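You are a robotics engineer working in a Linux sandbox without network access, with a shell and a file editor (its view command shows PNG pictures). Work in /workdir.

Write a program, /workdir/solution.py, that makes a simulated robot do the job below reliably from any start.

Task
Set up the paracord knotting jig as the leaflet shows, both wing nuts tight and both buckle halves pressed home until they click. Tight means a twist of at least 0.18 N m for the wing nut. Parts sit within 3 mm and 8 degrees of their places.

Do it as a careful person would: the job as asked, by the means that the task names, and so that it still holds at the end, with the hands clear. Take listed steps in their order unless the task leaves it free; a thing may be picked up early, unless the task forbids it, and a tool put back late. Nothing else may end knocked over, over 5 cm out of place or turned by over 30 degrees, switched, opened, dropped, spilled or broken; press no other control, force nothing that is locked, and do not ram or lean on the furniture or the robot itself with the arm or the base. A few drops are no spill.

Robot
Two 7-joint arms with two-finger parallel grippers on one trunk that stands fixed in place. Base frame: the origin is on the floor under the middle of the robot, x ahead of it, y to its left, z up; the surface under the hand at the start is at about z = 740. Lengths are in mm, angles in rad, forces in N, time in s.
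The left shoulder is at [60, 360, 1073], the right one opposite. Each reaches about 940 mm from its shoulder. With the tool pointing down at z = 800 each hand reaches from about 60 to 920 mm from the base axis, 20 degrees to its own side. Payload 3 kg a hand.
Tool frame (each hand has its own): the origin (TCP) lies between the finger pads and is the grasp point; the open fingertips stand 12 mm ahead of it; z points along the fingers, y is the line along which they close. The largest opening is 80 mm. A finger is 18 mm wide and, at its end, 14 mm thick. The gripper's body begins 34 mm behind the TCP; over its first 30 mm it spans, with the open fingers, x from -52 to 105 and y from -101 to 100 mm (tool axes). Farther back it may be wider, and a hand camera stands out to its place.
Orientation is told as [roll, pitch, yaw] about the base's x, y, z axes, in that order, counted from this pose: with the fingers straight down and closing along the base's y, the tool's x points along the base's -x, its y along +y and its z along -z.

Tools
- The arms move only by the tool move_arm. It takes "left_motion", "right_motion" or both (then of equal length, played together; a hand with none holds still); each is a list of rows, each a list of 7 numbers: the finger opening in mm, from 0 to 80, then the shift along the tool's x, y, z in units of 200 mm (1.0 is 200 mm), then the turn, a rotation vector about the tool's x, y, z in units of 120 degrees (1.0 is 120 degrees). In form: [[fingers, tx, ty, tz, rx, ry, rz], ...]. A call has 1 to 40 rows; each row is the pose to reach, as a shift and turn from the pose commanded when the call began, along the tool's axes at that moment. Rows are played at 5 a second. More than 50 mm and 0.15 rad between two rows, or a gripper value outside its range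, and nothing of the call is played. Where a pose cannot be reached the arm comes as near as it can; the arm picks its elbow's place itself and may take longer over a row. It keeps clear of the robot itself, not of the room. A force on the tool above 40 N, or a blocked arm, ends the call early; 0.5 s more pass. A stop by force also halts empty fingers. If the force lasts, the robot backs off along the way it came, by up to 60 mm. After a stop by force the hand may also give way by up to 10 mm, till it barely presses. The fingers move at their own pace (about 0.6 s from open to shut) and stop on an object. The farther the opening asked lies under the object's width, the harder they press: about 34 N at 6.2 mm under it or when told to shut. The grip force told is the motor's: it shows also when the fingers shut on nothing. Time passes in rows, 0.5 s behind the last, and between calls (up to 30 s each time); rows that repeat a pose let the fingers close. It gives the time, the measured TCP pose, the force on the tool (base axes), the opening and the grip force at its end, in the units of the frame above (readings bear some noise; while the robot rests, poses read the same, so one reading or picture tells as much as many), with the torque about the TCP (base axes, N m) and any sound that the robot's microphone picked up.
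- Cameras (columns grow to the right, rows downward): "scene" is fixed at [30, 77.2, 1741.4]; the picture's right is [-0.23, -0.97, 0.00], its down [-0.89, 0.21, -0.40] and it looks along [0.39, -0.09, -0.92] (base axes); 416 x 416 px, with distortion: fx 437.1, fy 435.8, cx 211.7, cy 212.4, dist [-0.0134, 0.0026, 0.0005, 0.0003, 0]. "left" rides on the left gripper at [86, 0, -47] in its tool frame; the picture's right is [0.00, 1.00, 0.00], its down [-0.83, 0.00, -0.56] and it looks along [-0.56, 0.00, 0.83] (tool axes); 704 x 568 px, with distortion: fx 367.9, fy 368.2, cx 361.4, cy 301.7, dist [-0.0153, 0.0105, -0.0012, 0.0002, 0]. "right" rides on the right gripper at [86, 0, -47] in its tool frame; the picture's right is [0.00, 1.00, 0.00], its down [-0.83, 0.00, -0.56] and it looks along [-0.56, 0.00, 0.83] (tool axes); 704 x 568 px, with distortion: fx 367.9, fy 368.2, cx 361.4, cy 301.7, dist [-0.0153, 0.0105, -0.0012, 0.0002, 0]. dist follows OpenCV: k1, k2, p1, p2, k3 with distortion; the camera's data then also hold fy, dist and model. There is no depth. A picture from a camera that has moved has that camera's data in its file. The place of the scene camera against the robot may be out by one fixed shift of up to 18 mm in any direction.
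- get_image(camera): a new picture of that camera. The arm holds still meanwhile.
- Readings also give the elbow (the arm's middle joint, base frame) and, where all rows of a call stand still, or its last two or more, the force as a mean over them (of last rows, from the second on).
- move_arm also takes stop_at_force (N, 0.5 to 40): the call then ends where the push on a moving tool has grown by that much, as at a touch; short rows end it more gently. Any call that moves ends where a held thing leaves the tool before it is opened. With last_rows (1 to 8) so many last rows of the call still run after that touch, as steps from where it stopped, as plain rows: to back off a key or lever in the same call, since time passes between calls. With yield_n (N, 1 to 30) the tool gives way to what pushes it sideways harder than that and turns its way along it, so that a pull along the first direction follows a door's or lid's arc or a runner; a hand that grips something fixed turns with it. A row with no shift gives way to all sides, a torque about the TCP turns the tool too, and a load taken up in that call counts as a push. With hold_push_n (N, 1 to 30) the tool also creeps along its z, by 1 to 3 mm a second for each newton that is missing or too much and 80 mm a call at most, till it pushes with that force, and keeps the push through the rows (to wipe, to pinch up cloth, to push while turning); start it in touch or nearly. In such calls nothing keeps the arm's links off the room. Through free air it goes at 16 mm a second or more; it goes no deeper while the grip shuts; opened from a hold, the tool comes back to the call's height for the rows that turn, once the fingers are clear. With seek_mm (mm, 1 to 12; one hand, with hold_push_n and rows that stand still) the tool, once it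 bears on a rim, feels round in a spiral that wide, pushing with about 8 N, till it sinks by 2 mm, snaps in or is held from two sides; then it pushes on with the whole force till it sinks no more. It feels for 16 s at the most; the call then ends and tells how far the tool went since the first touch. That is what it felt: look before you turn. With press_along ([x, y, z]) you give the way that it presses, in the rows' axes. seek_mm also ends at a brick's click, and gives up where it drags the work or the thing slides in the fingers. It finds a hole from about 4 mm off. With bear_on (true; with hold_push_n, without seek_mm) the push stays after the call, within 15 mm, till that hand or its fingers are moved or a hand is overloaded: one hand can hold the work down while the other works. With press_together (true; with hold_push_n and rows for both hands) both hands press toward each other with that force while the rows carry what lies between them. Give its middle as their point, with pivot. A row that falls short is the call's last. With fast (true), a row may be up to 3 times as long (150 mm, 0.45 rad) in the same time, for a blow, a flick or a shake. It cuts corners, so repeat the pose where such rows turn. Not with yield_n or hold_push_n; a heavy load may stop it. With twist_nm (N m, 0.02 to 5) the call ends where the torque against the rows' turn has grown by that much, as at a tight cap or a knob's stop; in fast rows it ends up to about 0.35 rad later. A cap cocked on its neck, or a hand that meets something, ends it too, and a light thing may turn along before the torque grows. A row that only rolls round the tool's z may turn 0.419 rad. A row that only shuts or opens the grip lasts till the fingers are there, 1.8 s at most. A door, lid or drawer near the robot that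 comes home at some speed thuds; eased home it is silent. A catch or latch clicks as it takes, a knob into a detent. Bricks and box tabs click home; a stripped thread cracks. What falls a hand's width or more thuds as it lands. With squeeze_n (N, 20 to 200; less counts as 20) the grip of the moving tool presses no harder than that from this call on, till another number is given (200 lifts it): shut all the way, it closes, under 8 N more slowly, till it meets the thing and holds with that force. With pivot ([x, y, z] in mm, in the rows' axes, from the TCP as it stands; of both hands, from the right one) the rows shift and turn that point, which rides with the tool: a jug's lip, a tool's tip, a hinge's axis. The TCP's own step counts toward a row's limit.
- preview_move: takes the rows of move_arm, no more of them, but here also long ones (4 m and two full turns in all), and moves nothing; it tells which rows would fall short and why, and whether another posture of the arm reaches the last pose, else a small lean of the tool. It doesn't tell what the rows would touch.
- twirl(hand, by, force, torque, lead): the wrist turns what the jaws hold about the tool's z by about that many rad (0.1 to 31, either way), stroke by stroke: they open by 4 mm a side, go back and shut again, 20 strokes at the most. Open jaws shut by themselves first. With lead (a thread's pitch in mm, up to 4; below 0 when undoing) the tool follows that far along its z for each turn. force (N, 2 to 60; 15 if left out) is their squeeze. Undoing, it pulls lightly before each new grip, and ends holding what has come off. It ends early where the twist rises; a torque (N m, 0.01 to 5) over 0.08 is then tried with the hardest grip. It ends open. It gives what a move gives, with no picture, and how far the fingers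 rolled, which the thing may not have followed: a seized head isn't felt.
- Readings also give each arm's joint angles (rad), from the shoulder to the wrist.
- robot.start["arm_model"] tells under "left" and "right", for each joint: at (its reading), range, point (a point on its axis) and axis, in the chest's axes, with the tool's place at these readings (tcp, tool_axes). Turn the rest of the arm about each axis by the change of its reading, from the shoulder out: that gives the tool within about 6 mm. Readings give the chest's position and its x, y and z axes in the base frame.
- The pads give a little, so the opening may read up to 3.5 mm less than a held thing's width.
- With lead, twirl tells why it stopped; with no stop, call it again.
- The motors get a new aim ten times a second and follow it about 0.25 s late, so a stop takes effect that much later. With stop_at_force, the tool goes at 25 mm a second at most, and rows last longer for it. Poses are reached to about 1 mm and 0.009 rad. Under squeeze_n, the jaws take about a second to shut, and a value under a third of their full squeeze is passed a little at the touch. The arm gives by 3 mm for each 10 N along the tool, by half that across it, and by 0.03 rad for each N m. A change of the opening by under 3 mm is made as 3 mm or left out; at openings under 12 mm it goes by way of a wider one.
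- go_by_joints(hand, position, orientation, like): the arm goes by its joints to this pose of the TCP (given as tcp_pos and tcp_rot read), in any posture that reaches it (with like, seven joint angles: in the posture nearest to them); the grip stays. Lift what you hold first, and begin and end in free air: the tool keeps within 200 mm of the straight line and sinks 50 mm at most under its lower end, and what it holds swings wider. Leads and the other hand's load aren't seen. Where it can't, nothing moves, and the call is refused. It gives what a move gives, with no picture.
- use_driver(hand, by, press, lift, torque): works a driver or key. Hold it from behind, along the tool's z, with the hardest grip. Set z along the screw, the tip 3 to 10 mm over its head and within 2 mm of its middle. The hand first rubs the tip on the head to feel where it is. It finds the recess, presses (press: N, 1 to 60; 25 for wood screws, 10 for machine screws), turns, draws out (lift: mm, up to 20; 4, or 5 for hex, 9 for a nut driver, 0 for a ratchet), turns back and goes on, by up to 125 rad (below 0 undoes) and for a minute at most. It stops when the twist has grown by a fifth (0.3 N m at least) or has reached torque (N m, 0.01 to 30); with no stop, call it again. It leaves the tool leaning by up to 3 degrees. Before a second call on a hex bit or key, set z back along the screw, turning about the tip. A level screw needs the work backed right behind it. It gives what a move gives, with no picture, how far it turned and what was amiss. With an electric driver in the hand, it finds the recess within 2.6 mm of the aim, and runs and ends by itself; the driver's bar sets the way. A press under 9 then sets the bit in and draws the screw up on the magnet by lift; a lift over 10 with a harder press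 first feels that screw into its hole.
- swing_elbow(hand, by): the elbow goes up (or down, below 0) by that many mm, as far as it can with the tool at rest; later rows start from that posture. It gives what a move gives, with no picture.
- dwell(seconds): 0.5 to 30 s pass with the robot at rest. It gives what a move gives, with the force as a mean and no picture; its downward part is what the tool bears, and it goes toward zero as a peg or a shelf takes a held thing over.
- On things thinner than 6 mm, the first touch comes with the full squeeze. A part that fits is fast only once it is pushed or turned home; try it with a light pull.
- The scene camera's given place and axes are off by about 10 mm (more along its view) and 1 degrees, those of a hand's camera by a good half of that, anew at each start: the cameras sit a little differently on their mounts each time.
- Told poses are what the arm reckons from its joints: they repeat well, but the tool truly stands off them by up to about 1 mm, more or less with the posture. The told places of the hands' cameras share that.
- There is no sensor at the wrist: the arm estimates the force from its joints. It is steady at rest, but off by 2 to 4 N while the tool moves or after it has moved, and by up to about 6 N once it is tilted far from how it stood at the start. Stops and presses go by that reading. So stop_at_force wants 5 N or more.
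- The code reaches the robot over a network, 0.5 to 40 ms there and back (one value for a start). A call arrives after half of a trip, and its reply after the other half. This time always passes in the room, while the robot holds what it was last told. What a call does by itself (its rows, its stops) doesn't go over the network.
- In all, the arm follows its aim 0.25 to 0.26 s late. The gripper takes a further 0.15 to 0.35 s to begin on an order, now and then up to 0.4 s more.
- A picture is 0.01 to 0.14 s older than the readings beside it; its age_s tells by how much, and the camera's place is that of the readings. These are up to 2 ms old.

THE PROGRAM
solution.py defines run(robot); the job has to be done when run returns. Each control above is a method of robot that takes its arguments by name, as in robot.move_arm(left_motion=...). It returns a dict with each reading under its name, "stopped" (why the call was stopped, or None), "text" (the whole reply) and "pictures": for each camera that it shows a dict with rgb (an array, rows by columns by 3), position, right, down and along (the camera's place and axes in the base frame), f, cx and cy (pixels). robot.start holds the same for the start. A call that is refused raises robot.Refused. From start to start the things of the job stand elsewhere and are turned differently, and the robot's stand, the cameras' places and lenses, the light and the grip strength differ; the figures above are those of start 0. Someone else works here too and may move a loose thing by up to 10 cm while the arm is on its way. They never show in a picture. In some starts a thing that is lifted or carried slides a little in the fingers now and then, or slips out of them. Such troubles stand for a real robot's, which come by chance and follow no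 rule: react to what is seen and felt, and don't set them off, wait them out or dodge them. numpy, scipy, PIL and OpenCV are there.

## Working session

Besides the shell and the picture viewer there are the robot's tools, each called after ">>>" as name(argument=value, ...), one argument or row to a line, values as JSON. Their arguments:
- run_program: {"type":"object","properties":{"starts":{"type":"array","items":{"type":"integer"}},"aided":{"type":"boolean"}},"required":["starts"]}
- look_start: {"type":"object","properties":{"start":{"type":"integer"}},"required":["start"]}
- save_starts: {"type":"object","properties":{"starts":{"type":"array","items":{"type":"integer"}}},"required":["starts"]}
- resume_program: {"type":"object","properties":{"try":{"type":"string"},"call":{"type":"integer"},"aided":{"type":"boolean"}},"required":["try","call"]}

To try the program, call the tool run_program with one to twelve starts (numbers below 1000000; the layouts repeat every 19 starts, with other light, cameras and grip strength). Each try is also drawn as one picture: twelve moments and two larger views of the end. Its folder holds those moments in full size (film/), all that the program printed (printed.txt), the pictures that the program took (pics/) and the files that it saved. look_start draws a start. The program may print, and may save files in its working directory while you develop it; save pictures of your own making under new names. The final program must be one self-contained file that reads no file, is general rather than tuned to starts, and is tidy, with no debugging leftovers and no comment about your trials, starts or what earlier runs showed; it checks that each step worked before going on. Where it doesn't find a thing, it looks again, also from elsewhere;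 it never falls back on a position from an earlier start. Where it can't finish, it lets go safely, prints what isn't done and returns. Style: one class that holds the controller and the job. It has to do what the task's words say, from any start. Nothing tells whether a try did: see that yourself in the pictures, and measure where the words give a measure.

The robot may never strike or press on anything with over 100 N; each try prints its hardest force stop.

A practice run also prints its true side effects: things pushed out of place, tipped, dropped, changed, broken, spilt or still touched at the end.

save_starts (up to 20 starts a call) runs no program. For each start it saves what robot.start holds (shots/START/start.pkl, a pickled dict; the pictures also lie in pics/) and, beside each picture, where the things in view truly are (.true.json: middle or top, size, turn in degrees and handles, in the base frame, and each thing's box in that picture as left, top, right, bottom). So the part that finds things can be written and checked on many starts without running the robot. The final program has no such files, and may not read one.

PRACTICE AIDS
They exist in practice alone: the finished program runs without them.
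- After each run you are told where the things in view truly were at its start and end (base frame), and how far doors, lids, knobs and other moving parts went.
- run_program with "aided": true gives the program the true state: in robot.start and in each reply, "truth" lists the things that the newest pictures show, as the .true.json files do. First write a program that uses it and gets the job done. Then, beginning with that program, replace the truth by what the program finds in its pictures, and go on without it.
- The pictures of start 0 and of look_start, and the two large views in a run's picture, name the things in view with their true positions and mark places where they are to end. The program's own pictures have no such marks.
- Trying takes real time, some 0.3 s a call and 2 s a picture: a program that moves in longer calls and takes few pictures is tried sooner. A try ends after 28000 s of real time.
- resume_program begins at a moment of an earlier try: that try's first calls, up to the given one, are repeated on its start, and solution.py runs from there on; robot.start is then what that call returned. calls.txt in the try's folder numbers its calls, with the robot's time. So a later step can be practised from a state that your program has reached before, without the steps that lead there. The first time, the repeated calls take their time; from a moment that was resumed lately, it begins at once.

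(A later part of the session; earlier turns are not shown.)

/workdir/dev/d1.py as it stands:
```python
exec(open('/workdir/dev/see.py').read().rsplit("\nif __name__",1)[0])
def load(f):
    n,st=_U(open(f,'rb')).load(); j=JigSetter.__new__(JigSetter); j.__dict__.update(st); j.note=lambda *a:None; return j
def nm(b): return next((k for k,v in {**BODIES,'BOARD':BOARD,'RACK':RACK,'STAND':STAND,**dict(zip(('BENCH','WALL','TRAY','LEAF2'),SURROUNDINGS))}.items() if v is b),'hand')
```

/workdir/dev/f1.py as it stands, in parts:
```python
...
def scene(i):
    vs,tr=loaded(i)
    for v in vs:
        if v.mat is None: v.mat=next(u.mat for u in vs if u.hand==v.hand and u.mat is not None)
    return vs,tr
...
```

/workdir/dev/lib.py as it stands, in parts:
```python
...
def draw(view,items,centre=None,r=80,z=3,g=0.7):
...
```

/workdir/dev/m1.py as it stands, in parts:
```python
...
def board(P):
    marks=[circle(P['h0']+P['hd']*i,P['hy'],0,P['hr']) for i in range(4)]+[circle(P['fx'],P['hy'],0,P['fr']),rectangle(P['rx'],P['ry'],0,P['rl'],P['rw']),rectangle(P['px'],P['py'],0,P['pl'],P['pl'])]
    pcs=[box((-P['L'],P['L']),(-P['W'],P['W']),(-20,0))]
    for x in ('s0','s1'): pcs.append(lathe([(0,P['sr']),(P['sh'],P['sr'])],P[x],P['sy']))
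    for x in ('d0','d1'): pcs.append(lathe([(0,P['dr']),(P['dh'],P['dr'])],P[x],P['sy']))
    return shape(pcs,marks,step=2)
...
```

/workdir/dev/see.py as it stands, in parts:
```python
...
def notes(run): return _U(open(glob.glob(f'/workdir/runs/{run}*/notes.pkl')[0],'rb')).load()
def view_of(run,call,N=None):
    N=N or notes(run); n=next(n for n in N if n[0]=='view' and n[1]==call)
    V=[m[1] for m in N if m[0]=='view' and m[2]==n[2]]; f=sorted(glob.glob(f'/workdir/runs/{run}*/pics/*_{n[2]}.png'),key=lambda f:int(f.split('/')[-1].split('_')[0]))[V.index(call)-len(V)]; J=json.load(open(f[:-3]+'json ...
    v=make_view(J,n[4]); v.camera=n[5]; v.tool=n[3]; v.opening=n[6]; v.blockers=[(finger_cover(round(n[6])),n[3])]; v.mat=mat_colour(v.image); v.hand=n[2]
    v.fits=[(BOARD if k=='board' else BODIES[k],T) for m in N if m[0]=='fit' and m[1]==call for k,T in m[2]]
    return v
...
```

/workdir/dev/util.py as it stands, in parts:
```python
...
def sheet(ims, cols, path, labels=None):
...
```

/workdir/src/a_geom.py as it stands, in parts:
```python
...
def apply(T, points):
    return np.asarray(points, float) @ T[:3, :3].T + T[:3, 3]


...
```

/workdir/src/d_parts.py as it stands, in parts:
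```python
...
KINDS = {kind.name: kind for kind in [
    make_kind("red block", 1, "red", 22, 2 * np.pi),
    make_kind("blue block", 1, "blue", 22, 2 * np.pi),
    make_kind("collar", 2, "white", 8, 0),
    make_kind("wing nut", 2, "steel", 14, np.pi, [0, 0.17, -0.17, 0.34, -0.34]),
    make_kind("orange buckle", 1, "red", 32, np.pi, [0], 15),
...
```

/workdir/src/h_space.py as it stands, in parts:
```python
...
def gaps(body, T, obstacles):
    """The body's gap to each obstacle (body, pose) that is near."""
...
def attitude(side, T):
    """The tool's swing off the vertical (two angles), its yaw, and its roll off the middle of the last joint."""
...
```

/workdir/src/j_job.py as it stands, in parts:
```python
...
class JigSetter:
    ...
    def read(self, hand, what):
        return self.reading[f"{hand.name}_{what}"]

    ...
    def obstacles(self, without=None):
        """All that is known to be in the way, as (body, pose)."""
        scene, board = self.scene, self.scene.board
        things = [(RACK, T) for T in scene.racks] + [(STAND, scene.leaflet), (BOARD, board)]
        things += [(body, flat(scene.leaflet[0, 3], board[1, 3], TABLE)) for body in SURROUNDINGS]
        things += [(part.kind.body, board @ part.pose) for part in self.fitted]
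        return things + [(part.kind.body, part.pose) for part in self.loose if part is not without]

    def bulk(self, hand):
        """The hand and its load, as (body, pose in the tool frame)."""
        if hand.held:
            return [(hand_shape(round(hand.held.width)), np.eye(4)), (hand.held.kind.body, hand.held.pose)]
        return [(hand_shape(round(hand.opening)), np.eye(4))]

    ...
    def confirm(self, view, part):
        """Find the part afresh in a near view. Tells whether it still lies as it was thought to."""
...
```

>>> run_program(
  starts=[0,1,2,3],
)

```text
start 0: the program ran to its end; ended at 785 s after 377 calls; force stops 0; side effects: none; picture: runs/030_start0/film.png
truly, at the start (base frame, mm): jig board middle [560.0, -25.0, 772.0], turned -90.0 degrees; red end block middle [354.0, 149.0, 763.0], turned 40.0 degrees; nylon collar middle [442.0, 92.0, 744.0], turned 72.0 degrees; blue end block middle [413.0, -186.0, 764.0], turned 4.0 degrees; nylon collar middle [332.0, 57.0, 744.0], turned 97.0 degrees; rod block middle [450.0, 14.0, 758.0], turned -136.0 degrees; knotting rod middle [585.0, 307.0, 792.0], turned -85.0 degrees; cord peg middle [365.0, 291.0, 760.0], turned 89.0 degrees; knotting rod middle [589.0, 259.0, 792.0], turned -85.0 degrees; cord peg middle [565.0, 360.0, 760.0], turned -7.0 degrees; knotting rod middle [535.0, 303.0, 792.0], turned -85.0 degrees; cord peg middle [449.0, 190.0, 760.0], turned -49.0 degrees; knotting rod middle [539.0, 255.0, 792.0], turned -85.0 degrees; cord peg middle [345.0, -116.0, 760.0], turned 5.0 degrees; core ball middle [352.0, -338.0, 754.0], turned -83.0 degrees; rod spacer middle [403.0, -102.0, 745.0], turned 164.0 degrees
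truly, at the end (base frame, mm): jig board middle [560.0, -28.0, 772.0], turned -90.0 degrees; red end block middle [538.0, 119.0, 783.0], turned -90.0 degrees; nylon collar middle [538.0, -101.0, 790.0], turned 26.0 degrees; blue end block middle [538.0, -73.0, 784.0], turned 90.0 degrees; nylon collar middle [538.0, 147.0, 790.0], turned -98.0 degrees; rod block middle [450.0, 14.0, 758.0], turned -136.0 degrees; knotting rod middle [585.0, 307.0, 792.0], turned -85.0 degrees; cord peg middle [365.0, 291.0, 760.0], turned 89.0 degrees; knotting rod middle [589.0, 259.0, 792.0], turned -85.0 degrees; cord peg middle [565.0, 360.0, 760.0], turned -7.0 degrees; knotting rod middle [535.0, 303.0, 792.0], turned -85.0 degrees; cord peg middle [449.0, 190.0, 760.0], turned -49.0 degrees; knotting rod middle [539.0, 255.0, 792.0], turned -85.0 degrees; cord peg middle [345.0, -116.0, 760.0], turned 5.0 degrees; core ball middle [352.0, -338.0, 754.0], turned -83.0 degrees; rod spacer middle [403.0, -102.0, 745.0], turned 164.0 degrees
Trying again: the collar does not sit in the left hand
Trying again: the left hand did not get there: stopped in row 9 (left hand): the held thing left the tool; the commanded pose is now the measured one
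Trying again: the left hand did not get there: None
Trying again: the wing nut does not sit in the left hand
Trying again: the wing nut does not sit in the left hand
Trying again: the wing nut does not sit in the left hand
Trying again: the wing nut does not sit in the left hand
377 calls 785.1 s, fitted 4

start 1: the program ran to its end; ended at 1867 s after 985 calls; force stops 2, the hardest at 53 N; side effects: none; picture: runs/030_start1/film.png
truly, at the start (base frame, mm): jig board middle [522.0, 135.0, 772.0], turned -91.0 degrees; red end block middle [338.0, 253.0, 763.0], turned -109.0 degrees; nylon collar middle [701.0, 462.0, 744.0], turned 14.0 degrees; blue end block middle [335.0, 53.0, 764.0], turned 113.0 degrees; nylon collar middle [557.0, -99.0, 744.0], turned 39.0 degrees; rod block middle [362.0, 154.0, 758.0], turned -167.0 degrees; knotting rod middle [532.0, 434.0, 792.0], turned -90.0 degrees; cord peg middle [288.0, 395.0, 760.0], turned -73.0 degrees; knotting rod middle [532.0, 386.0, 792.0], turned -90.0 degrees; cord peg middle [429.0, 482.0, 760.0], turned 172.0 degrees; knotting rod middle [482.0, 434.0, 792.0], turned -90.0 degrees; cord peg middle [482.0, 483.0, 760.0], turned 24.0 degrees; knotting rod middle [482.0, 386.0, 792.0], turned -90.0 degrees; cord peg middle [430.0, 205.0, 760.0], turned -177.0 degrees; core ball middle [410.0, -61.0, 754.0], turned 58.0 degrees; rod spacer middle [414.0, 38.0, 745.0], turned -103.0 degrees
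truly, at the end (base frame, mm): jig board middle [520.0, 135.0, 772.0], turned -91.0 degrees; red end block middle [501.0, 283.0, 783.0], turned -91.0 degrees; nylon collar middle [503.0, 311.0, 790.0], turned 71.0 degrees; blue end block middle [497.0, 91.0, 784.0], turned 89.0 degrees; nylon collar middle [497.0, 63.0, 790.0], turned 157.0 degrees; rod block middle [516.0, -15.0, 764.0], turned 179.0 degrees; knotting rod middle [502.0, -1.0, 809.0], turned 179.0 degrees; cord peg middle [560.0, 240.0, 766.0], turned -75.0 degrees; knotting rod middle [502.0, -29.0, 809.0], turned -76.0 degrees; cord peg middle [559.0, 185.0, 766.0], turned -100.0 degrees; knotting rod middle [530.0, -30.0, 809.0], turned -49.0 degrees; cord peg middle [562.0, 295.0, 766.0], turned -73.0 degrees; knotting rod middle [531.0, -1.0, 809.0], turned 133.0 degrees; cord peg middle [558.0, 130.0, 766.0], turned -179.0 degrees; core ball middle [516.0, -15.0, 795.0], turned 117.0 degrees; rod spacer middle [517.0, -15.0, 849.0], turned 179.0 degrees
Trying again: the left hand did not get there: stopped in row 3 (left hand): the held thing left the tool; the commanded pose is now the measured one
   [423 move_arm] stops so far: 1, the hardest at 40 N / stopped in row 4 (right hand): the force on the tool passed its limit at 40 N (the readings are from after the st
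Trying again: the right hand did not get there: stopped in row 4 (right hand): the force on the tool passed its limit at 40 N (the readings are from after the stop); the 
   [541 move_arm] stops so far: 2, the hardest at 53 N / stopped in row 2 (left hand): the force on the tool passed its limit at 53 N (the readings are from after the sto
Trying again: the left hand did not get there: stopped in row 2 (left hand): the force on the tool passed its limit at 53 N (the readings are from after the stop); the co
   [748 move_arm] heard: thud / stopped in row 8 (left hand): the held thing left the tool
Trying again: the left hand did not get there: stopped in row 8 (left hand): the held thing left the tool; the commanded pose is now the measured one
   [856 move_arm] heard: thud / stopped in row 6 (right hand): the held thing left the tool
985 calls 1866.8 s, fitted 20

start 2: the program ran to its end; ended at 0 s after 1 calls; force stops 0; side effects: none; picture: runs/030_start2/film.png
truly, at the start (base frame, mm): jig board middle [560.0, -25.0, 772.0], turned -90.0 degrees; red end block middle [369.0, 104.0, 763.0], turned -79.0 degrees; nylon collar middle [687.0, 267.0, 744.0], turned 94.0 degrees; blue end block middle [426.0, -219.0, 764.0], turned -123.0 degrees; nylon collar middle [455.0, -126.0, 744.0], turned -155.0 degrees; rod block middle [409.0, 5.0, 758.0], turned -95.0 degrees; knotting rod middle [560.0, 299.0, 792.0], turned -90.0 degrees; cord peg middle [351.0, 194.0, 760.0], turned -122.0 degrees; knotting rod middle [560.0, 251.0, 792.0], turned -90.0 degrees; cord peg middle [478.0, 362.0, 760.0], turned 105.0 degrees; knotting rod middle [510.0, 299.0, 792.0], turned -90.0 degrees; cord peg middle [670.0, 350.0, 760.0], turned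 -91.0 degrees; knotting rod middle [510.0, 251.0, 792.0], turned -90.0 degrees; cord peg middle [437.0, 93.0, 760.0], turned -46.0 degrees; core ball middle [544.0, -465.0, 754.0], turned 12.0 degrees; rod spacer middle [387.0, -82.0, 745.0], turned 91.0 degrees
truly, at the end (base frame, mm): jig board middle [560.0, -25.0, 772.0], turned -90.0 degrees; red end block middle [369.0, 104.0, 763.0], turned -79.0 degrees; nylon collar middle [687.0, 267.0, 744.0], turned 94.0 degrees; blue end block middle [426.0, -219.0, 764.0], turned -123.0 degrees; nylon collar middle [455.0, -126.0, 744.0], turned -155.0 degrees; rod block middle [409.0, 5.0, 758.0], turned -95.0 degrees; knotting rod middle [560.0, 299.0, 792.0], turned -90.0 degrees; cord peg middle [351.0, 194.0, 760.0], turned -122.0 degrees; knotting rod middle [560.0, 251.0, 792.0], turned -90.0 degrees; cord peg middle [478.0, 362.0, 760.0], turned 105.0 degrees; knotting rod middle [510.0, 299.0, 792.0], turned -90.0 degrees; cord peg middle [670.0, 350.0, 760.0], turned -91.0 degrees; knotting rod middle [510.0, 251.0, 792.0], turned -90.0 degrees; cord peg middle [437.0, 93.0, 760.0], turned -46.0 degrees; core ball middle [544.0, -465.0, 754.0], turned 12.0 degrees; rod spacer middle [387.0, -82.0, 745.0], turned 91.0 degrees
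CRASH rows(hand, targets, speed) + [targets[-1]] * rest, **options)
1 calls 0 s, fitted 0

start 3: the program ran to its end; ended at 1384 s after 736 calls; force stops 0; side effects: none; picture: runs/030_start3/film.png
truly, at the start (base frame, mm): jig board middle [610.0, -75.0, 772.0], turned -90.0 degrees; red end block middle [499.0, 47.0, 763.0], turned -69.0 degrees; nylon collar middle [611.0, 292.0, 744.0], turned 169.0 degrees; blue end block middle [404.0, -254.0, 764.0], turned 51.0 degrees; nylon collar middle [378.0, -127.0, 744.0], turned 177.0 degrees; rod block middle [392.0, -34.0, 758.0], turned -68.0 degrees; knotting rod middle [615.0, 232.0, 792.0], turned -86.0 degrees; cord peg middle [467.0, 297.0, 760.0], turned 14.0 degrees; knotting rod middle [619.0, 184.0, 792.0], turned -86.0 degrees; cord peg middle [376.0, 130.0, 760.0], turned -26.0 degrees; knotting rod middle [565.0, 228.0, 792.0], turned -86.0 degrees; cord peg middle [392.0, 295.0, 760.0], turned 113.0 degrees; knotting rod middle [569.0, 180.0, 792.0], turned -86.0 degrees; cord peg middle [464.0, 128.0, 760.0], turned -133.0 degrees; core ball middle [507.0, -218.0, 754.0], turned 131.0 degrees; rod spacer middle [503.0, -96.0, 745.0], turned 112.0 degrees
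truly, at the end (base frame, mm): jig board middle [610.0, -75.0, 772.0], turned -89.0 degrees; red end block middle [585.0, 72.0, 783.0], turned -90.0 degrees; nylon collar middle [589.0, -148.0, 790.0], turned -86.0 degrees; blue end block middle [589.0, -120.0, 784.0], turned 91.0 degrees; nylon collar middle [585.0, 100.0, 790.0], turned -92.0 degrees; rod block middle [611.0, -225.0, 764.0], turned 1.0 degrees; knotting rod middle [597.0, -239.0, 809.0], turned -85.0 degrees; cord peg middle [647.0, -25.0, 766.0], turned 14.0 degrees; knotting rod middle [626.0, -239.0, 809.0], turned -82.0 degrees; cord peg middle [648.0, -80.0, 766.0], turned -56.0 degrees; knotting rod middle [596.0, -210.0, 809.0], turned -100.0 degrees; cord peg middle [646.0, 31.0, 766.0], turned 114.0 degrees; knotting rod middle [625.0, -210.0, 809.0], turned -129.0 degrees; cord peg middle [645.0, 86.0, 766.0], turned -133.0 degrees; core ball middle [611.0, -225.0, 795.0], turned 131.0 degrees; rod spacer middle [612.0, -225.0, 849.0], turned 91.0 degrees
736 calls 1384.3 s, fitted 20
```

```bash
cd /workdir && cat runs/030_start2/log.txt | tail -8; cat > dev/lg.sh <<'EOF'
#!/bin/bash
# lg.sh run from to : compact log
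awk -v a=${2:-0} -v b=${3:-99999} '{n=$1; gsub(/\[/,"",n); if (n ~ /^[0-9]+$/) cur=n+0; if (cur>=a && cur<=b) print}' runs/$1/log.txt | grep -v "torque grew\|twist False" | sed 's/stopped in row/row/; s/; the commanded.*//; s/the force on the tool changed by as much as was asked/FORCE/; s/it sank and bears again, or is held from two sides/sank/; s/tool went since the first touch/went/; s/  */ /g; s/\[ /[/g' | cut -c1-${4:-150}
EOF
chmod +x dev/lg.sh; dev/lg.sh 030_start0 46; cat /tmp/p1.txt
```

```text
                    ~~~~~~~~~~~~~~~~~~^^^^^^
           ~~~~~~~~~~~~^^
Refused: 80.1 is not a number from 0 to 80

 46 62.5 stock [560. -25.] 2 red72 blu58 rod80 spa67 bal54 col62 col61 ora68 pur58 peg72 peg66 peg55 peg54 fid64 rod65 rod63 rod63 rod62 win72 win64 M
 46 62.5 == 0 red block
 46 62.5 plan red block [354. 149. 740.] right cost 1.84 lean 0.00 yaw 3.84
 57 111.6 load 0.56 [-0.28 -0.14 0.42] [-0.2 -1.7 -0.2] 0.5
 61 120.0 lower 0.0 [-0.58 0.09 -0.02]
 65 123.2 shows 0.8 0.97 [0.6 0.3 0.2] [0.1 -0.5 -0.3]
 65 123.2 == 1 blue block
 65 123.2 plan blue block [413. -186. 740.] right cost 0.99 lean 0.00 yaw 0.08
 78 141.7 load 0.8 [-0.51 -0.13 0.09] [-0. 0.5 0. ] 0.5
 82 150.1 lower 0.24 [-0.15 -0.54 -0.24]
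 86 153.5 shows 0.82 0.99 [-0. 0.1 0.2] [-0. -0.2 -0.1]
 86 153.5 == 2 collar
 86 153.5 plan collar [332. 57. 740.] left cost 2.58 lean 0.00 yaw -0.26
 96 172.2 width 13.1 22 [331.9 56.4 753.8]
Trying again: the collar does not sit in the left hand
 121 208.7 stock [560. -24.] 2 rod83 spa65 bal56 col64 col63 ora62 pur69 peg68 peg66 peg61 peg46 fid59 rod74 rod71 rod69 rod66 win73 win56 MISSING []
 121 208.7 == 2 collar
 121 208.7 plan collar [402. 111. 740.] left cost 2.84 lean 0.00 yaw -0.00
 [134 move_arm] row 9 (left hand): the held thing left the tool
Trying again: the left hand did not get there: row 9 (left hand): the held thing left the tool
 159 293.3 stock [561. -24.] 2 rod75 spa50 bal57 col64 col64 ora67 pur58 peg71 peg68 peg62 peg46 rod70 rod69 rod61 rod61 win78 win57 MISSING ['fid']
 159 293.3 == 2 collar
 159 293.3 plan collar [444. 65. 740.] left cost 6.23 lean 0.00 yaw -1.83
 172 344.1 load 0.72 [-0.42 -0.02 0.41] [0. 0.2 0. ] 0.6
 174 348.1 lower 2.84 [-0.06 0.2 -2.84]
 178 351.2 shows 0.94 1.0 [-0.2 0.2 0.1] [0. -0.1 -0. ]
 178 351.2 == 3 collar
 178 351.2 plan collar [441. 92. 740.] right cost 3.25 lean 0.00 yaw 0.79
 192 375.3 load 0.79 [-0.65 -0.12 0.53] [0. 0.2 -0. ] 0.8
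 192 375.3 base 0.64 [0.12 0.78 -0.47] [0. 0. -0.1]
 195 379.4 lower 17.0 [0.28 0.22 -17. ]
 [196 move_arm] the right went: [-0.6, -3.9, 0.0] / row 3 (right hand): sank
 196 387.6 feel 0.5 [1.08 -3.58 -0.5 ]
 200 390.7 board 0.75 [3.23 0.12 0. ] [0. 0. 0.1]
 200 390.7 shows 0.92 1.0 [0.3 -0.4 0.2] [0.1 0. 0. ]
 200 390.7 == 4 wing nut
 200 390.7 plan wing nut [366. -26. 748.] left cost 6.47 lean 0.18 yaw -2.17
 205 402.2 confirm 0.51 [-0.74 0.49] False
 [212 move_arm] left hand out of reach, approached as far as the arm can: row 14 (row 14: joint 5 at its end (1 is at the shoulder); short by 3.0 mm a
 [213 move_arm] left hand out of reach, approached as far as the arm can: row 1 (row 1: joint 5 at its end (1 is at the shoulder); short by 7.0 mm and
Trying again: the left hand did not get there: None
 242 465.0 stock [561. -27.] 2 rod83 spa65 bal48 ora62 pur70 peg75 peg65 peg62 peg47 fid57 rod74 rod68 rod66 rod65 win64 win51 MISSING []
 242 465.0 == 4 wing nut
 242 465.0 plan wing nut [393. 72. 748.] right cost 3.46 lean 0.00 yaw 0.54
 257 520.1 plan wing nut [399. 78. 748.] left cost 3.76 lean 0.50 yaw -0.52
 262 530.5 confirm 0.56 [0.04 0.43] False
 [263 move_arm] left hand out of reach, approached as far as the arm can: row 4 (row 4: joint 6 at its end (1 is at the shoulder); short by 10.0 mm an
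 [264 move_arm] left hand out of reach, approached as far as the arm can: row 1 (row 1: joint 6 at its end (1 is at the shoulder); short by 7.0 mm and
 [265 move_arm] left hand out of reach, approached as far as the arm can: row 1 (row 1: joint 6 at its end (1 is at the shoulder); short by 6.0 mm and
 [266 move_arm] left hand out of reach, approached as far as the arm can: row 2 (row 2: joint 6 at its end (1 is at the shoulder); short by 5.0 mm and
 267 535.5 width 26.7 35.4 [381.9 86.8 787.8]
Trying again: the wing nut does not sit in the left hand
 292 572.9 stock [561. -27.] 2 rod79 spa56 bal56 ora66 pur58 peg76 peg72 peg57 peg45 fid38 rod70 rod67 rod61 rod57 win56 win55 MISSING []
 292 572.9 == 4 wing nut
 292 572.9 plan wing nut [399. 78. 748.] left cost 3.85 lean 0.50 yaw -0.56
 [298 move_arm] left hand out of reach, approached as far as the arm can: row 4 (row 4: joint 6 at its end (1 is at the shoulder); short by 10.0 mm an
 [299 move_arm] left hand out of reach, approached as far as the arm can: row 1 (row 1: joint 6 at its end (1 is at the shoulder); short by 8.0 mm and
 [300 move_arm] left hand out of reach, approached as far as the arm can: row 1 (row 1: joint 6 at its end (1 is at the shoulder); short by 6.0 mm and
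 [301 move_arm] left hand out of reach, approached as far as the arm can: row 2 (row 2: joint 6 at its end (1 is at the shoulder); short by 5.0 mm and
 302 616.0 width 26.7 35.4 [383.4 87. 788.3]
Trying again: the wing nut does not sit in the left hand
 327 650.4 stock [560. -26.] 2 rod80 spa75 bal46 ora56 pur46 peg74 peg74 peg66 peg66 fid83 rod81 rod73 rod71 rod71 win67 win51 MISSING []
 327 650.4 == 4 wing nut
 327 650.4 plan wing nut [399. 79. 748.] left cost 3.82 lean 0.50 yaw -0.53
 [333 move_arm] left hand out of reach, approached as far as the arm can: row 4 (row 4: joint 6 at its end (1 is at the shoulder); short by 12.0 mm an
 [334 move_arm] left hand out of reach, approached as far as the arm can: row 1 (row 1: joint 6 at its end (1 is at the shoulder); short by 8.0 mm and
 [335 move_arm] left hand out of reach, approached as far as the arm can: row 1 (row 1: joint 6 at its end (1 is at the shoulder); short by 7.0 mm and
 [336 move_arm] left hand out of reach, approached as far as the arm can: row 2 (row 2: joint 6 at its end (1 is at the shoulder); short by 5.0 mm and
 337 692.8 width 26.7 35.4 [382.9 87.3 789.1]
Trying again: the wing nut does not sit in the left hand
 362 730.2 stock [561. -27.] 2 rod78 spa57 bal49 ora65 pur55 peg77 peg66 peg61 peg42 fid53 rod69 rod68 rod67 rod64 win59 win58 MISSING []
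 362 730.2 == 4 wing nut
 362 730.2 plan wing nut [399. 78. 748.] left cost 3.83 lean 0.50 yaw -0.55
 [368 move_arm] left hand out of reach, approached as far as the arm can: row 4 (row 4: joint 6 at its end (1 is at the shoulder); short by 12.0 mm an
 [369 move_arm] left hand out of reach, approached as far as the arm can: row 1 (row 1: joint 6 at its end (1 is at the shoulder); short by 9.0 mm and
 [370 move_arm] left hand out of reach, approached as far as the arm can: row 1 (row 1: joint 6 at its end (1 is at the shoulder); short by 7.0 mm and
 [371 move_arm] left hand out of reach, approached as far as the arm can: row 2 (row 2: joint 6 at its end (1 is at the shoulder); short by 6.0 mm and
 372 774.8 width 26.7 35.4 [383.4 87. 790.6]
Trying again: the wing nut does not sit in the left hand
Not done: the wing nut is not fitted
Not done: the wing nut is not fitted
Not done: the orange buckle is not fitted
Not done: the purple buckle is not fitted
Not done: the rod block is not fitted
Not done: the ball is not fitted
Not done: the rod is not fitted
Not done: the rod is not fitted
Not done: the rod is not fitted
Not done: the rod is not fitted
Not done: the spacer is not fitted
Not done: the peg is not fitted
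Not done: the peg is not fitted
Not done: the peg is not fitted
Not done: the peg is not fitted
Not done: the fid is not fitted
0 red:r blu:r col:l col:r win:l+18>l win:r+18>>l+50>r ora:rn+30 pur:r+35(10)>>l rod:r+35 bal:r-18 rod:l rod:l rod:l rod:l spa:r peg:r peg:l peg:l-18 peg:l fid:r 45
14 red:l blu:r col:r col:l win:l+35>r win:l>>r+35>r ora:l+30 pur:l rod:l bal:l rod:l rod:l rod:l rod:l spa:l peg:l peg:l peg:l+18 peg:l+35 fid:r 57
9 red:l blu:r>>r col:r col:r win:l+50>l win:r-44(10)>l ora:r-18>>r+30 pur:l rod:l bal:l rod:l rod:l rod:l rod:FAIL the rod cannot be reached spa:r peg:l peg:r peg:l-35 peg:l(9) fid:r 83
8 red:l-18 blu:l col:l col:l win:l+18>l win:l>>r+50>l ora:r>>r+30 pur:r rod:l bal:r-35(13) rod:l rod:l rod:l rod:l spa:r+18 peg:l peg:l peg:l-18 peg:l-18 fid:r 63
15 red:l blu:l col:r col:l win:l+50>r win:ln-44(12)>l ora:l+30 pur:r rod:l bal:l rod:l rod:l rod:l rod:l spa:r+18>>l peg:l peg:l-18 peg:l-18 peg:FAIL the peg cannot be reached fid:r 46
```

```bash
cd /workdir && dev/lg.sh 030_start1 95 | grep -v "stock"
```

```text
 97 193.0 lower 29.47 [4.92 -0.62 -29.06]
 [98 move_arm] the left went: [0.1, 1.5, -30.0] / row 3 (left hand): sank
 98 197.2 feel -0.53 [0.58 -0.54 0.65]
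 102 200.4 shows 0.84 0.9 [-0.8 -0.4 -0.4] [-0. 0.2 0.2]
 102 200.4 == 1 blue block
 102 200.4 plan blue block [335. 53. 740.] left cost 2.35 lean 0.00 yaw -1.17
 115 217.5 load 0.65 [-1. -0.01 0.03] [0.1 0.1 0.2] 0.7
 117 223.9 lower 0.17 [-0.01 0.56 -0.17]
 121 227.1 shows 0.74 0.97 [-0.2 -0.4 -0.1] [0. -0.3 0.3]
 121 227.1 == 2 collar
 121 227.1 plan collar [700. 462. 740.] left cost 2.88 lean 0.00 yaw -0.00
 134 249.6 load 0.79 [-0.56 0.02 0.17] [-0. 0.1 -0. ] 0.6
 138 256.1 lower 0.13 [-0.01 -0.35 -0.13]
 142 259.3 shows 0.92 1.0 [0.2 0.2 0.2] [0.1 0. 0. ]
 142 259.3 == 3 collar
 142 259.3 plan collar [557. -99. 740.] left cost 4.60 lean 0.00 yaw -2.09
 155 284.6 load 0.81 [-0.67 0.06 1.56] [-0. 0.2 -0. ] 1.4
 155 284.6 base 0.61 [0.17 0.61 -0.32] [0. 0. -0.1]
 158 288.7 lower 17.8 [0.15 -0.11 -17.8 ]
 [159 move_arm] the left went: [-0.9, 0.4, -17.2] / row 3 (left hand): sank
 159 292.3 feel 0.4 [1.12 -0.02 -0.4 ]
 163 295.5 shows 0.91 1.0 [0.1 0.2 0.3] [0. 0. -0.]
 163 295.5 == 4 wing nut
 163 295.5 plan wing nut [340. -47. 748.] left cost 6.29 lean 0.35 yaw -2.31
 178 319.7 plan wing nut [332. 6. 740.] left cost 4.29 lean 0.00 yaw -1.57
 190 338.3 load 0.5 [1.71 0.03 -1.73] [0. -0.2 -0.3] -2.4
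 194 343.9 lower 6.25 [-0.38 0.15 -6.25]
 264 526.9 twist True 0.69
 265 528.0 strokes 12 True
 268 530.1 shows 0.28 0.88 [-0.1 0.6 0.2] [-0. 0. 3.1]
 268 530.1 == 5 wing nut
 268 530.1 plan wing nut [482. 535. 748.] left cost 2.65 lean 0.18 yaw -1.05
 284 557.3 plan wing nut [321. -14. 748.] right cost 4.87 lean 0.35 yaw 3.14
 289 569.3 confirm 0.45 [-2.43 3.22] False
 289 569.3 plan wing nut [318. -11. 748.] right cost 3.11 lean 0.00 yaw 1.54
 292 574.3 confirm 0.46 [1.82 0.16] True
 305 595.6 plan wing nut [321. -14. 748.] right cost 4.87 lean 0.35 yaw 3.14
 308 601.1 confirm 0.47 [-1.2 -0.61] False
 320 618.9 plan wing nut [331. 6. 740.] left cost 1.90 lean 0.00 yaw -1.57
 325 631.7 confirm 0.4 [-0.7 -0.97] True
 333 643.5 load 0.48 [1.62 0.26 -1.39] [0. -0. -0.7] -2.1
 337 649.1 lower 6.43 [-0.33 -0.35 -6.43]
 407 833.7 twist True 0.6
 408 834.9 strokes 12 True
 411 836.9 shows 0.29 0.86 [0.2 0.6 0.3] [0.1 0. 1. ]
 411 836.9 == 6 orange buckle
 411 836.9 plan orange buckle [483. -117. 745.] right cost 1.77 lean 0.00 yaw 1.05
 [423 move_arm] stops so far: 1, the hardest at 40 N / row 4 (right hand): the force on the tool passed its limit at 40 N (the readings are from after
Trying again: the right hand did not get there: row 4 (right hand): the force on the tool passed its limit at 40 N (the readings are from after the st
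 454 911.2 == 6 orange buckle
 454 911.2 plan orange buckle [389. -155. 745.] right cost 3.44 lean 0.00 yaw 1.56
 467 958.7 plan orange buckle [409. 6. 745.] right cost 3.86 lean 0.30 yaw 3.14
 478 974.2 load 0.64 [0.99 -0.05 -1.24] [-0.1 -1.1 0. ] -1.5
 489 997.5 load 0.52 [0.59 -0.08 -0.09] [-0.1 -0.2 0.2] -0.5
 491 1001.5 lower 1.77 [0.21 -0.35 -1.77]
 [492 move_arm] heard: snap
 492 1003.2 press 18 True 0.47 [-7.3, -0.2, 15.9]
 493 1005.0 unload 0.47 [-3.0, -1.5, 2.2]
 497 1008.6 shows 0.56 0.93 [-0.4 -0.4 0.2] [-0.1 0.7 1.3]
 497 1008.6 == 7 purple buckle
 497 1008.6 plan purple buckle [676. -195. 745.] right cost 1.36 lean 0.00 yaw 0.95
 513 1038.2 plan purple buckle [394. 6. 745.] right cost 2.33 lean 0.00 yaw 0.00
 525 1057.4 load 0.7 [-12.72 -0. -5.57] [-0. 22.7 0. ] 4.4
 538 1079.0 load 0.29 [-0.01 0.51 0.66] [-0.2 -0. 0.1] 0.3
 [541 move_arm] stops so far: 2, the hardest at 53 N / row 2 (left hand): the force on the tool passed its limit at 53 N (the readings are from after 
Trying again: the left hand did not get there: row 2 (left hand): the force on the tool passed its limit at 53 N (the readings are from after the stop
 572 1129.8 == 7 purple buckle
 572 1129.8 plan purple buckle [390. 7. 740.] right cost 1.55 lean 0.00 yaw 0.53
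 575 1152.7 confirm 0.5 [0.55 -0.41] True
 583 1162.8 load 0.44 [3.73 -0.35 -3.88] [0.1 -3.1 -0.1] -4.2
 587 1168.0 lower 21.78 [1.4 -0.05 -21.74]
 [588 move_arm] the right went: [-3.2, -0.1, -14.9] / row 3 (right hand): sank
 588 1173.3 feel 6.68 [3.5 0.28 -6.51]
 [589 move_arm] heard: snap
 589 1175.0 press 18 True 5.28 [-5.2, -6.9, 18.7]
 590 1176.8 unload 5.28 [-0.2, -0.8, 2.5]
 594 1180.0 shows 0.42 1.0 [-0.2 0.7 0.3] [0.3 0.3 0.7]
 594 1180.0 == 8 rod block
 594 1180.0 plan rod block [362. 154. 740.] left cost 1.94 lean 0.00 yaw -1.34
 608 1202.4 load 0.63 [-1.19 -0.05 0.5 ] [0.1 -0.3 -0.1] 1.3
 611 1207.5 lower 0.03 [-0.32 0.16 -0.03]
 615 1211.0 shows 0.82 0.83 [0.5 -0.1 -0.8] [-0.3 0.1 -0.1]
 615 1211.0 == 9 ball
 615 1211.0 plan ball [410. -61. 740.] right cost 1.40 lean 0.00 yaw -0.00
 630 1237.0 load 0.76 [1.48 -0.03 -1.12] [-0. 0. 0.] -1.8
 630 1237.0 base 0.8 [0.27 -0.65 -0.47] [0. 0. -0.1]
 633 1241.2 lower 0.82 [-0.04 -0.31 -0.82]
 637 1244.2 shows 0.83 1.0 [-0.1 0.5 0.3] [-0.1 0. -0. ]
 637 1244.2 == 10 rod
 637 1244.2 plan rod [531. 387. 745.] left cost 0.72 lean 0.00 yaw -0.79
 652 1268.6 load 0.61 [-0.48 0.04 0.69] [0.2 -0.2 -0. ] 0.7
 652 1268.6 base 0.75 [0.59 -0.52 -0.32] [0. 0. -0.1]
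 656 1275.3 lower -0.02 [-0.23 0.13 0.02]
 660 1278.3 shows 0.58 0.78 [-0.4 -0.2 -0. ] [0.1 0. 0. ]
 660 1278.3 == 11 rod
 660 1278.3 plan rod [532. 435. 745.] left cost 0.64 lean 0.00 yaw -0.00
 673 1300.7 load 0.61 [-0.01 0.01 0.48] [-0. -0. -0.] 0.2
 677 1307.5 lower 0.23 [-0.76 -0.39 -0.23]
 681 1310.7 shows 0.66 0.78 [0.5 0.1 -0. ] [-0. 0.1 -0. ]
 681 1310.7 == 12 rod
 681 1310.7 plan rod [482. 434. 745.] left cost 0.85 lean 0.00 yaw -1.05
 693 1332.0 load 0.69 [-0.57 0.06 0.64] [0. -0.1 -0. ] 0.8
 697 1337.3 lower 18.16 [-0.51 -0.33 -18.16]
 [698 move_arm] the left went: [-1.6, -1.1, -1.0]
 698 1355.5 feel -0.94 [0.79 -2.19 0.94]
 702 1359.1 shows 0.61 0.66 [0.9 -0.5 -0.2] [0.2 0.1 -0. ]
 702 1359.1 == 13 rod
 702 1359.1 plan rod [481. 386. 745.] left cost 2.26 lean 0.00 yaw -0.00
 714 1381.3 load 0.64 [0.23 0.06 -0.04] [-0.1 -0.1 0. ] -0.2
 714 1381.3 base 0.64 [0.6 0.64 -0.39] [0. 0. -0.2]
 717 1386.8 lower 0.03 [-0.22 0.48 -0.03]
 721 1390.0 shows 0.48 0.78 [0.2 0.1 -0. ] [-0. -0.2 -0. ]
 721 1390.0 == 14 spacer
 721 1390.0 plan spacer [328. 82. 740.] left cost 2.89 lean 0.00 yaw -0.24
 732 1409.1 load 0.8 [-0.53 0.02 0.05] [0. 0.1 0.2] 0.5
 732 1409.1 base 0.62 [0.51 0.84 -0.15] [0. 0. 0.1]
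 734 1412.9 lower -0.53 [0.04 0.4 0.53]
 738 1416.4 shows 0.78 0.96 [0.1 0.7 -0.8] [-0.2 -0. 0.1]
 738 1416.4 == 15 peg
 738 1416.4 plan peg [482. 482. 740.] left cost 4.47 lean 0.00 yaw -1.57
 741 1426.1 confirm 0.5 [0.25 0.88] True
 [748 move_arm] heard: thud / row 8 (left hand): the held thing left the tool
Trying again: the left hand did not get there: row 8 (left hand): the held thing left the tool
 773 1470.5 == 15 peg
 773 1470.5 plan peg [429. 205. 740.] right cost 4.70 lean 0.00 yaw -0.00
 784 1502.8 load 0.51 [-0.35 0.1 0.64] [-0.1 0. -0. ] 0.7
 788 1508.9 lower 0.41 [-0.06 0.52 -0.41]
 792 1512.5 shows 0.49 0.8 [-0.2 0.3 0. ] [-0.2 -0.1 -0. ]
 792 1512.5 == 16 peg
 792 1512.5 plan peg [429. 482. 740.] left cost 4.02 lean 0.00 yaw -1.57
 805 1539.0 load 0.66 [-0.35 0.05 0.66] [-0. -0.1 -0. ] 0.7
 807 1543.0 lower 0.34 [-0.02 0.77 -0.34]
 811 1546.2 shows 0.54 0.86 [-0.2 0.2 -0.1] [-0.1 0.1 -0. ]
 811 1546.2 == 17 peg
 811 1546.2 plan peg [288. 395. 740.] left cost 6.71 lean -0.35 yaw -0.00
 823 1567.3 load 0.53 [-0.18 -0.05 0.22] [0.1 -0.1 0. ] 0.3
 827 1573.3 lower 0.58 [0.4 0.54 -0.46]
 831 1576.5 shows 0.6 0.9 [-0.2 -0.1 0.2] [-0.2 -0. -0. ]
 831 1576.5 == 18 peg
 831 1576.5 plan peg [505. 394. 767.] left cost 1.89 lean 0.00 yaw -1.44
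 845 1603.3 plan peg [360. -11. 747.] right cost 3.98 lean 0.00 yaw 1.05
 850 1616.6 confirm 0.6 [3.11 -2.27] True
 [856 move_arm] heard: thud / row 6 (right hand): the held thing left the tool
Trying again: the right hand did not get there: row 6 (right hand): the held thing left the tool
 881 1661.5 == 18 peg
 881 1661.5 plan peg [329. -75. 747.] right cost 3.93 lean 0.00 yaw 1.09
 [890 move_arm] row 4 (right hand): the held thing left the tool
Trying again: the right hand did not get there: row 4 (right hand): the held thing left the tool
 915 1726.3 == 18 peg
 915 1726.3 plan peg [377. -39. 747.] right cost 5.67 lean 0.00 yaw 4.21
 926 1760.8 load 0.55 [-0.45 0.13 0.22] [-0. 0.1 -0. ] 0.5
 937 1785.6 load 0.6 [-0.65 0.11 0.12] [-0.1 -0. -0. ] 0.6
 941 1791.8 lower 0.12 [-0.35 -0.14 -0.12]
 945 1795.2 shows 0.57 0.86 [-0.2 -0.1 -0.3] [0. -0.3 -0. ]
 945 1795.2 == 19 fid
 945 1795.2 plan fid [481. -166. 740.] left cost 2.28 lean 0.00 yaw -0.79
 948 1805.0 confirm 0.69 [3.12 -2.63] True
 957 1818.8 load 0.57 [0.21 -0.15 -0.43] [-0. 0.1 -0. ] -0.4
 961 1824.6 lower 10.47 [-0.14 -0.55 -10.47]
 [962 move_arm] the left went: [-3.1, -1.0, -14.1] / row 3 (left hand): sank
 962 1829.1 feel -3.73 [-3.18 -1.25 3.74]
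 966 1832.3 shows 0.75 0.79 [0.4 0.2 -0.1] [0. 0.1 0. ]
```

```bash
cd /workdir && export OMP_NUM_THREADS=1 OPENBLAS_NUM_THREADS=1 && dev/lg.sh 030_start3 400 520 | grep -v "shows"; cat > dev/t9.py <<'EOF'
exec(open('/workdir/dev/d1.py').read())
for c in (423,541):
    j=load(f'runs/030_start1/ck{c}.pkl')
    for h in j.hands:
        if h.held:
            ob=j.obstacles(); print(c,h.name,h.aim[:3,3],attitude(h.side,h.aim),j.reading[h.name+'_contact_force'],j.reading[h.name+'_joint angles'],j.reading[h.name+'_elbow'],'goal',j.mishaps[-1][1][:3,3],attitude(h.side,j.mishaps[-1][1]))
            print(sorted((round(gaps(b,h.aim@at,[o]).min(),1),nm(b),nm(o[0])) for b,at in j.bulk(h) for o in ob)[:3]); print(j.reading['text'][-300:])
s=pickle.load(open('shots/0/start.pkl','rb'))
for k in s['arm_model']['right']['joints'] if 'joints' in s['arm_model']['right'] else [s['arm_model']['right']]: print(k)
EOF
python dev/t9.py | cut -c1-400; python dev/see.py 030_start1 525r:0,120 538r:15,150 538:15,150 583:15,150
```

```text
 404 838.4 plan orange buckle [454. 48. 745.] left cost 5.08 lean 0.20 yaw -1.05
 418 861.5 load 0.57 [0.29 0.01 -1.98] [-0. 0.2 0.2] -1.8
 429 884.9 load 0.51 [-0.68 0.06 0.7 ] [-0. 0.3 -0.1] 1.0
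 429 884.9 base 0.75 [-0.38 -0.64 0.06] [0. 0. -0.1]
 433 890.2 lower 17.59 [-0.65 0.33 -17.59]
 [434 move_arm] the right went: [-2.8, -0.2, -15.5] / row 3 (right hand): sank
 434 894.8 feel 1.79 [1.93 0.57 -1.8 ]
 [435 move_arm] heard: snap
 435 896.5 press 18 True 0.79 [-6.1, -4.8, 17.5]
 436 898.2 unload 0.79 [0.0, -0.3, 1.8]
 440 901.3 == 7 purple buckle
 440 901.3 plan purple buckle [424. -156. 745.] right cost 2.48 lean 0.00 yaw 1.13
 452 917.1 load 0.74 [-12.35 -0.03 -5.38] [0.1 21.7 -0. ] 4.1
 464 938.4 load 0.28 [-0.12 0.27 0.03] [-0.1 0. -0. ] 0.1
 464 938.4 base 0.64 [2.23 0.5 0.76] [0. 0. 0.1]
 468 943.9 lower 13.39 [0.26 0.11 -13.39]
 [469 move_arm] the left went: [-1.9, 1.7, -0.1] / row 3 (left hand): sank
 469 950.2 feel 12.59 [2.42 2.06 -12.59]
 [470 move_arm] heard: snap
 470 951.9 press 18 True 10.99 [-7.7, 6.2, 18.8]
 471 953.6 unload 10.99 [-1.2, 1.3, 1.3]
 475 956.8 board 0.64 [-1.18 -2.75 0. ] [0. 0. -0.3]
 475 956.8 == 8 rod block
 475 956.8 plan rod block [392. -34. 739.] right cost 1.45 lean 0.00 yaw 0.38
 489 982.5 load 0.75 [-0.47 -0.07 -0.25] [-0.2 -0. 0.1] 0.2
 489 982.5 board 0.58 [-1.85 -1.81 0. ] [0. 0. 0.1]
 493 988.8 lower -0.31 [-0.55 -0.06 0.31]
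 497 991.7 == 9 ball
 497 991.7 plan ball [507. -219. 739.] right cost 1.43 lean 0.00 yaw -0.00
 508 1007.4 load 0.74 [0.69 -0.09 -1.01] [0. -0. 0.] -1.1
 508 1007.4 base 0.75 [-0.22 0.81 -0.16] [0. 0. 0.1]
 510 1010.4 lower 0.49 [-0.08 -0.09 -0.49]
 514 1013.3 == 10 rod
 514 1013.3 plan rod [569. 180. 744.] right cost 1.27 lean 0.00 yaw 0.79
423 right [ 364.3 -158.9  772.3] (array([-0.  , -0.  ,  3.66]), np.float64(2.293811630191347)) [0.4, -0.1, 2.3] [0.016, 0.319, 0.38, 2.731, -0.826, 0.162, -2.466] [230.9, -327.0, 1348.9] goal [ 363.06 -158.57  766.09] (array([ 0.  , -0.  ,  3.67]), np.float64(2.293184780317337))
[(np.float64(18.3), 'orange buckle', 'BENCH'), (np.float64(24.2), 'hand', 'BENCH'), (np.float64(36.1), 'hand', 'fid')]
st position: [0.2, 0.2, 1073.3]
chest axes: [[1.0, 0.0, -0.0001], [0.0, 1.0, 0.0], [0.0001, 0.0, 1.0]]
stops so far: 1, the hardest at 40 N
stopped in row 4 (right hand): the force on the tool passed its limit at 40 N (the readings are from after the stop); the commanded pose is now the measured one
541 left [499.1 123.5 841.4] (array([ 0.  , -0.  , -0.02]), np.float64(1.262452171884365)) [0.3, 0.9, -0.3] [1.03, 0.316, -0.499, 2.395, 0.316, 0.487, 0.253] [179.8, 237.0, 1350.9] goal [498.58 124.38 836.35] (array([-0.  ,  0.  , -0.02]), np.float64(1.259519245767799))
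[(np.float64(8.7), 'purple buckle', 'blue block'), (np.float64(27.7), 'hand', 'wing nut'), (np.float64(45.4), 'purple buckle', 'BOARD')]
0.2, -0.3, 1073.0]
chest axes: [[1.0, -0.0001, -0.0001], [0.0001, 1.0, 0.0002], [0.0001, -0.0002, 1.0]]
stops so far: 2, the hardest at 53 N
stopped in row 2 (left hand): the force on the tool passed its limit at 53 N (the readings are from after the stop); the commanded pose is now the measured one
{'at': [0.18099, 0.0452, 0.08011, 2.01236, -0.0082, 1.08385, 0.26354], 'range': [[-2.86234, 2.86234], [-1.72788, 1.72788], [-2.86234, 2.86234], [0.10472, 3.03687], [-2.86234, 2.86234], [-0.57596, 3.12414], [-3.64774, 2.07694]], 'point': [[60.0, -360.0, 0.0], [60.0, -360.0, 0.0], [74.0, -357.4, 315.7], [153.7, -336.2, 312.0], [518.8, -238.2, 205.3], [518.8, -238.2, 205.3], [603.8, -215.6, 98.3]], '
```

View /workdir/dev/v/a.png

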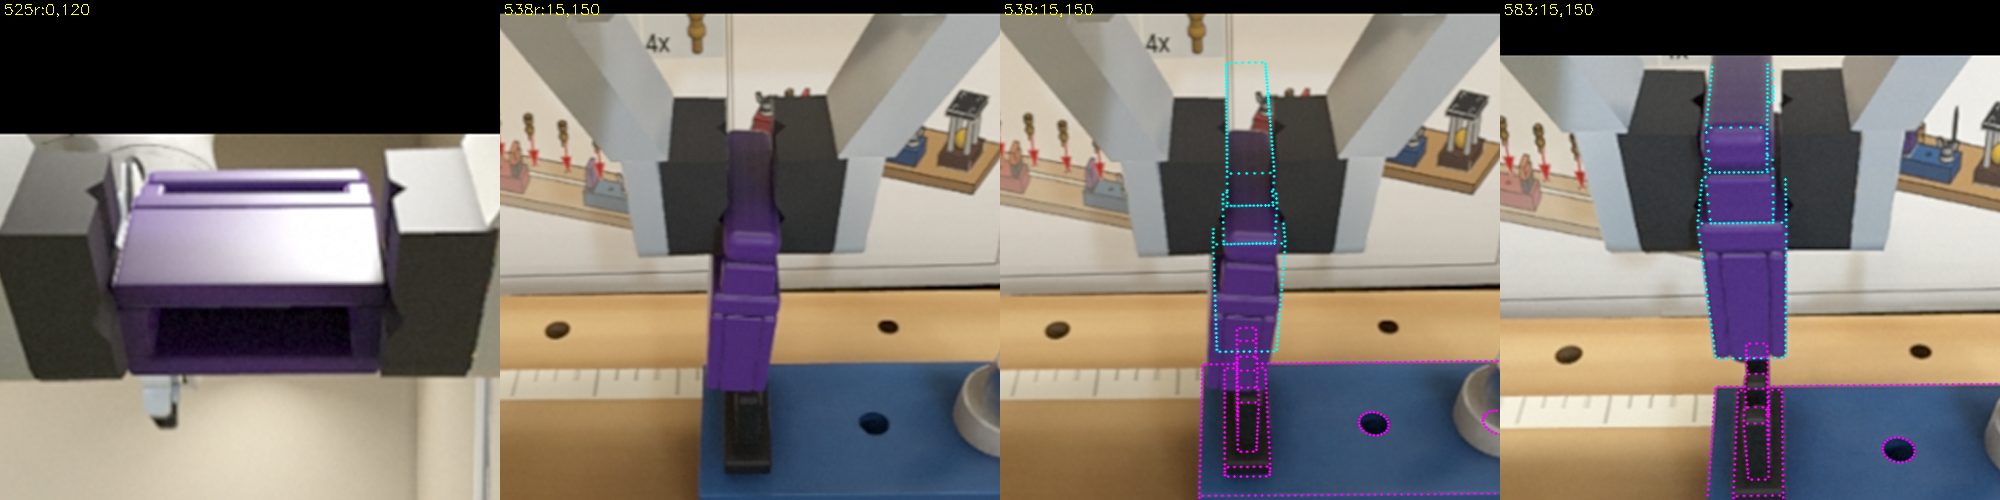

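```bash
cd /workdir && export OMP_NUM_THREADS=1 OPENBLAS_NUM_THREADS=1 && cat > dev/t9.py <<'EOF'
exec(open('/workdir/dev/d1.py').read())
N=notes('030_start1'); V=[n[1] for n in N if n[0]=='view' and 497<n[1]<600]; print(V)
K=KINDS['purple buckle']; ims=[]
for c,ck in ((V[0],497),(575,572)):
    j=load(f'runs/030_start1/ck{ck}.pkl'); p=next(p for p in j.loose if p.kind is K); v=view_of('030_start1',c,N); j.confirm(v,p)
    ctr=apply(p.pose,(0,0,16)); ims+=[draw(v,[],ctr,r=70,z=3.5),draw(v,[(K.body,p.pose)],ctr,r=70,z=3.5)]
j=load('runs/030_start1/ck594.pkl'); v=view_of('030_start1',594,N); T=j.scene.board@j.fitted[-1].pose; ctr=apply(T,(0,0,16)); ims+=[draw(v,[],ctr,r=70,z=3.5),draw(v,[(K.body,T)],ctr,r=70,z=3.5)]
j=load('runs/030_start1/ck615.pkl'); v=view_of('030_start1',811,N);j=load('runs/030_start1/ck811.pkl'); T=j.scene.board@j.fitted[7].pose; ctr=apply(T,(0,0,16)); ims+=[draw(v,[],ctr,r=70,z=3.5),draw(v,[(K.body,T)],ctr,r=70,z=3.5)]
sheet(ims,4,'dev/v/a.png')
EOF
python dev/t9.py
```

```text
[502, 516, 525, 538, 555, 558, 561, 566, 569, 572, 575, 583, 594, 599]
```

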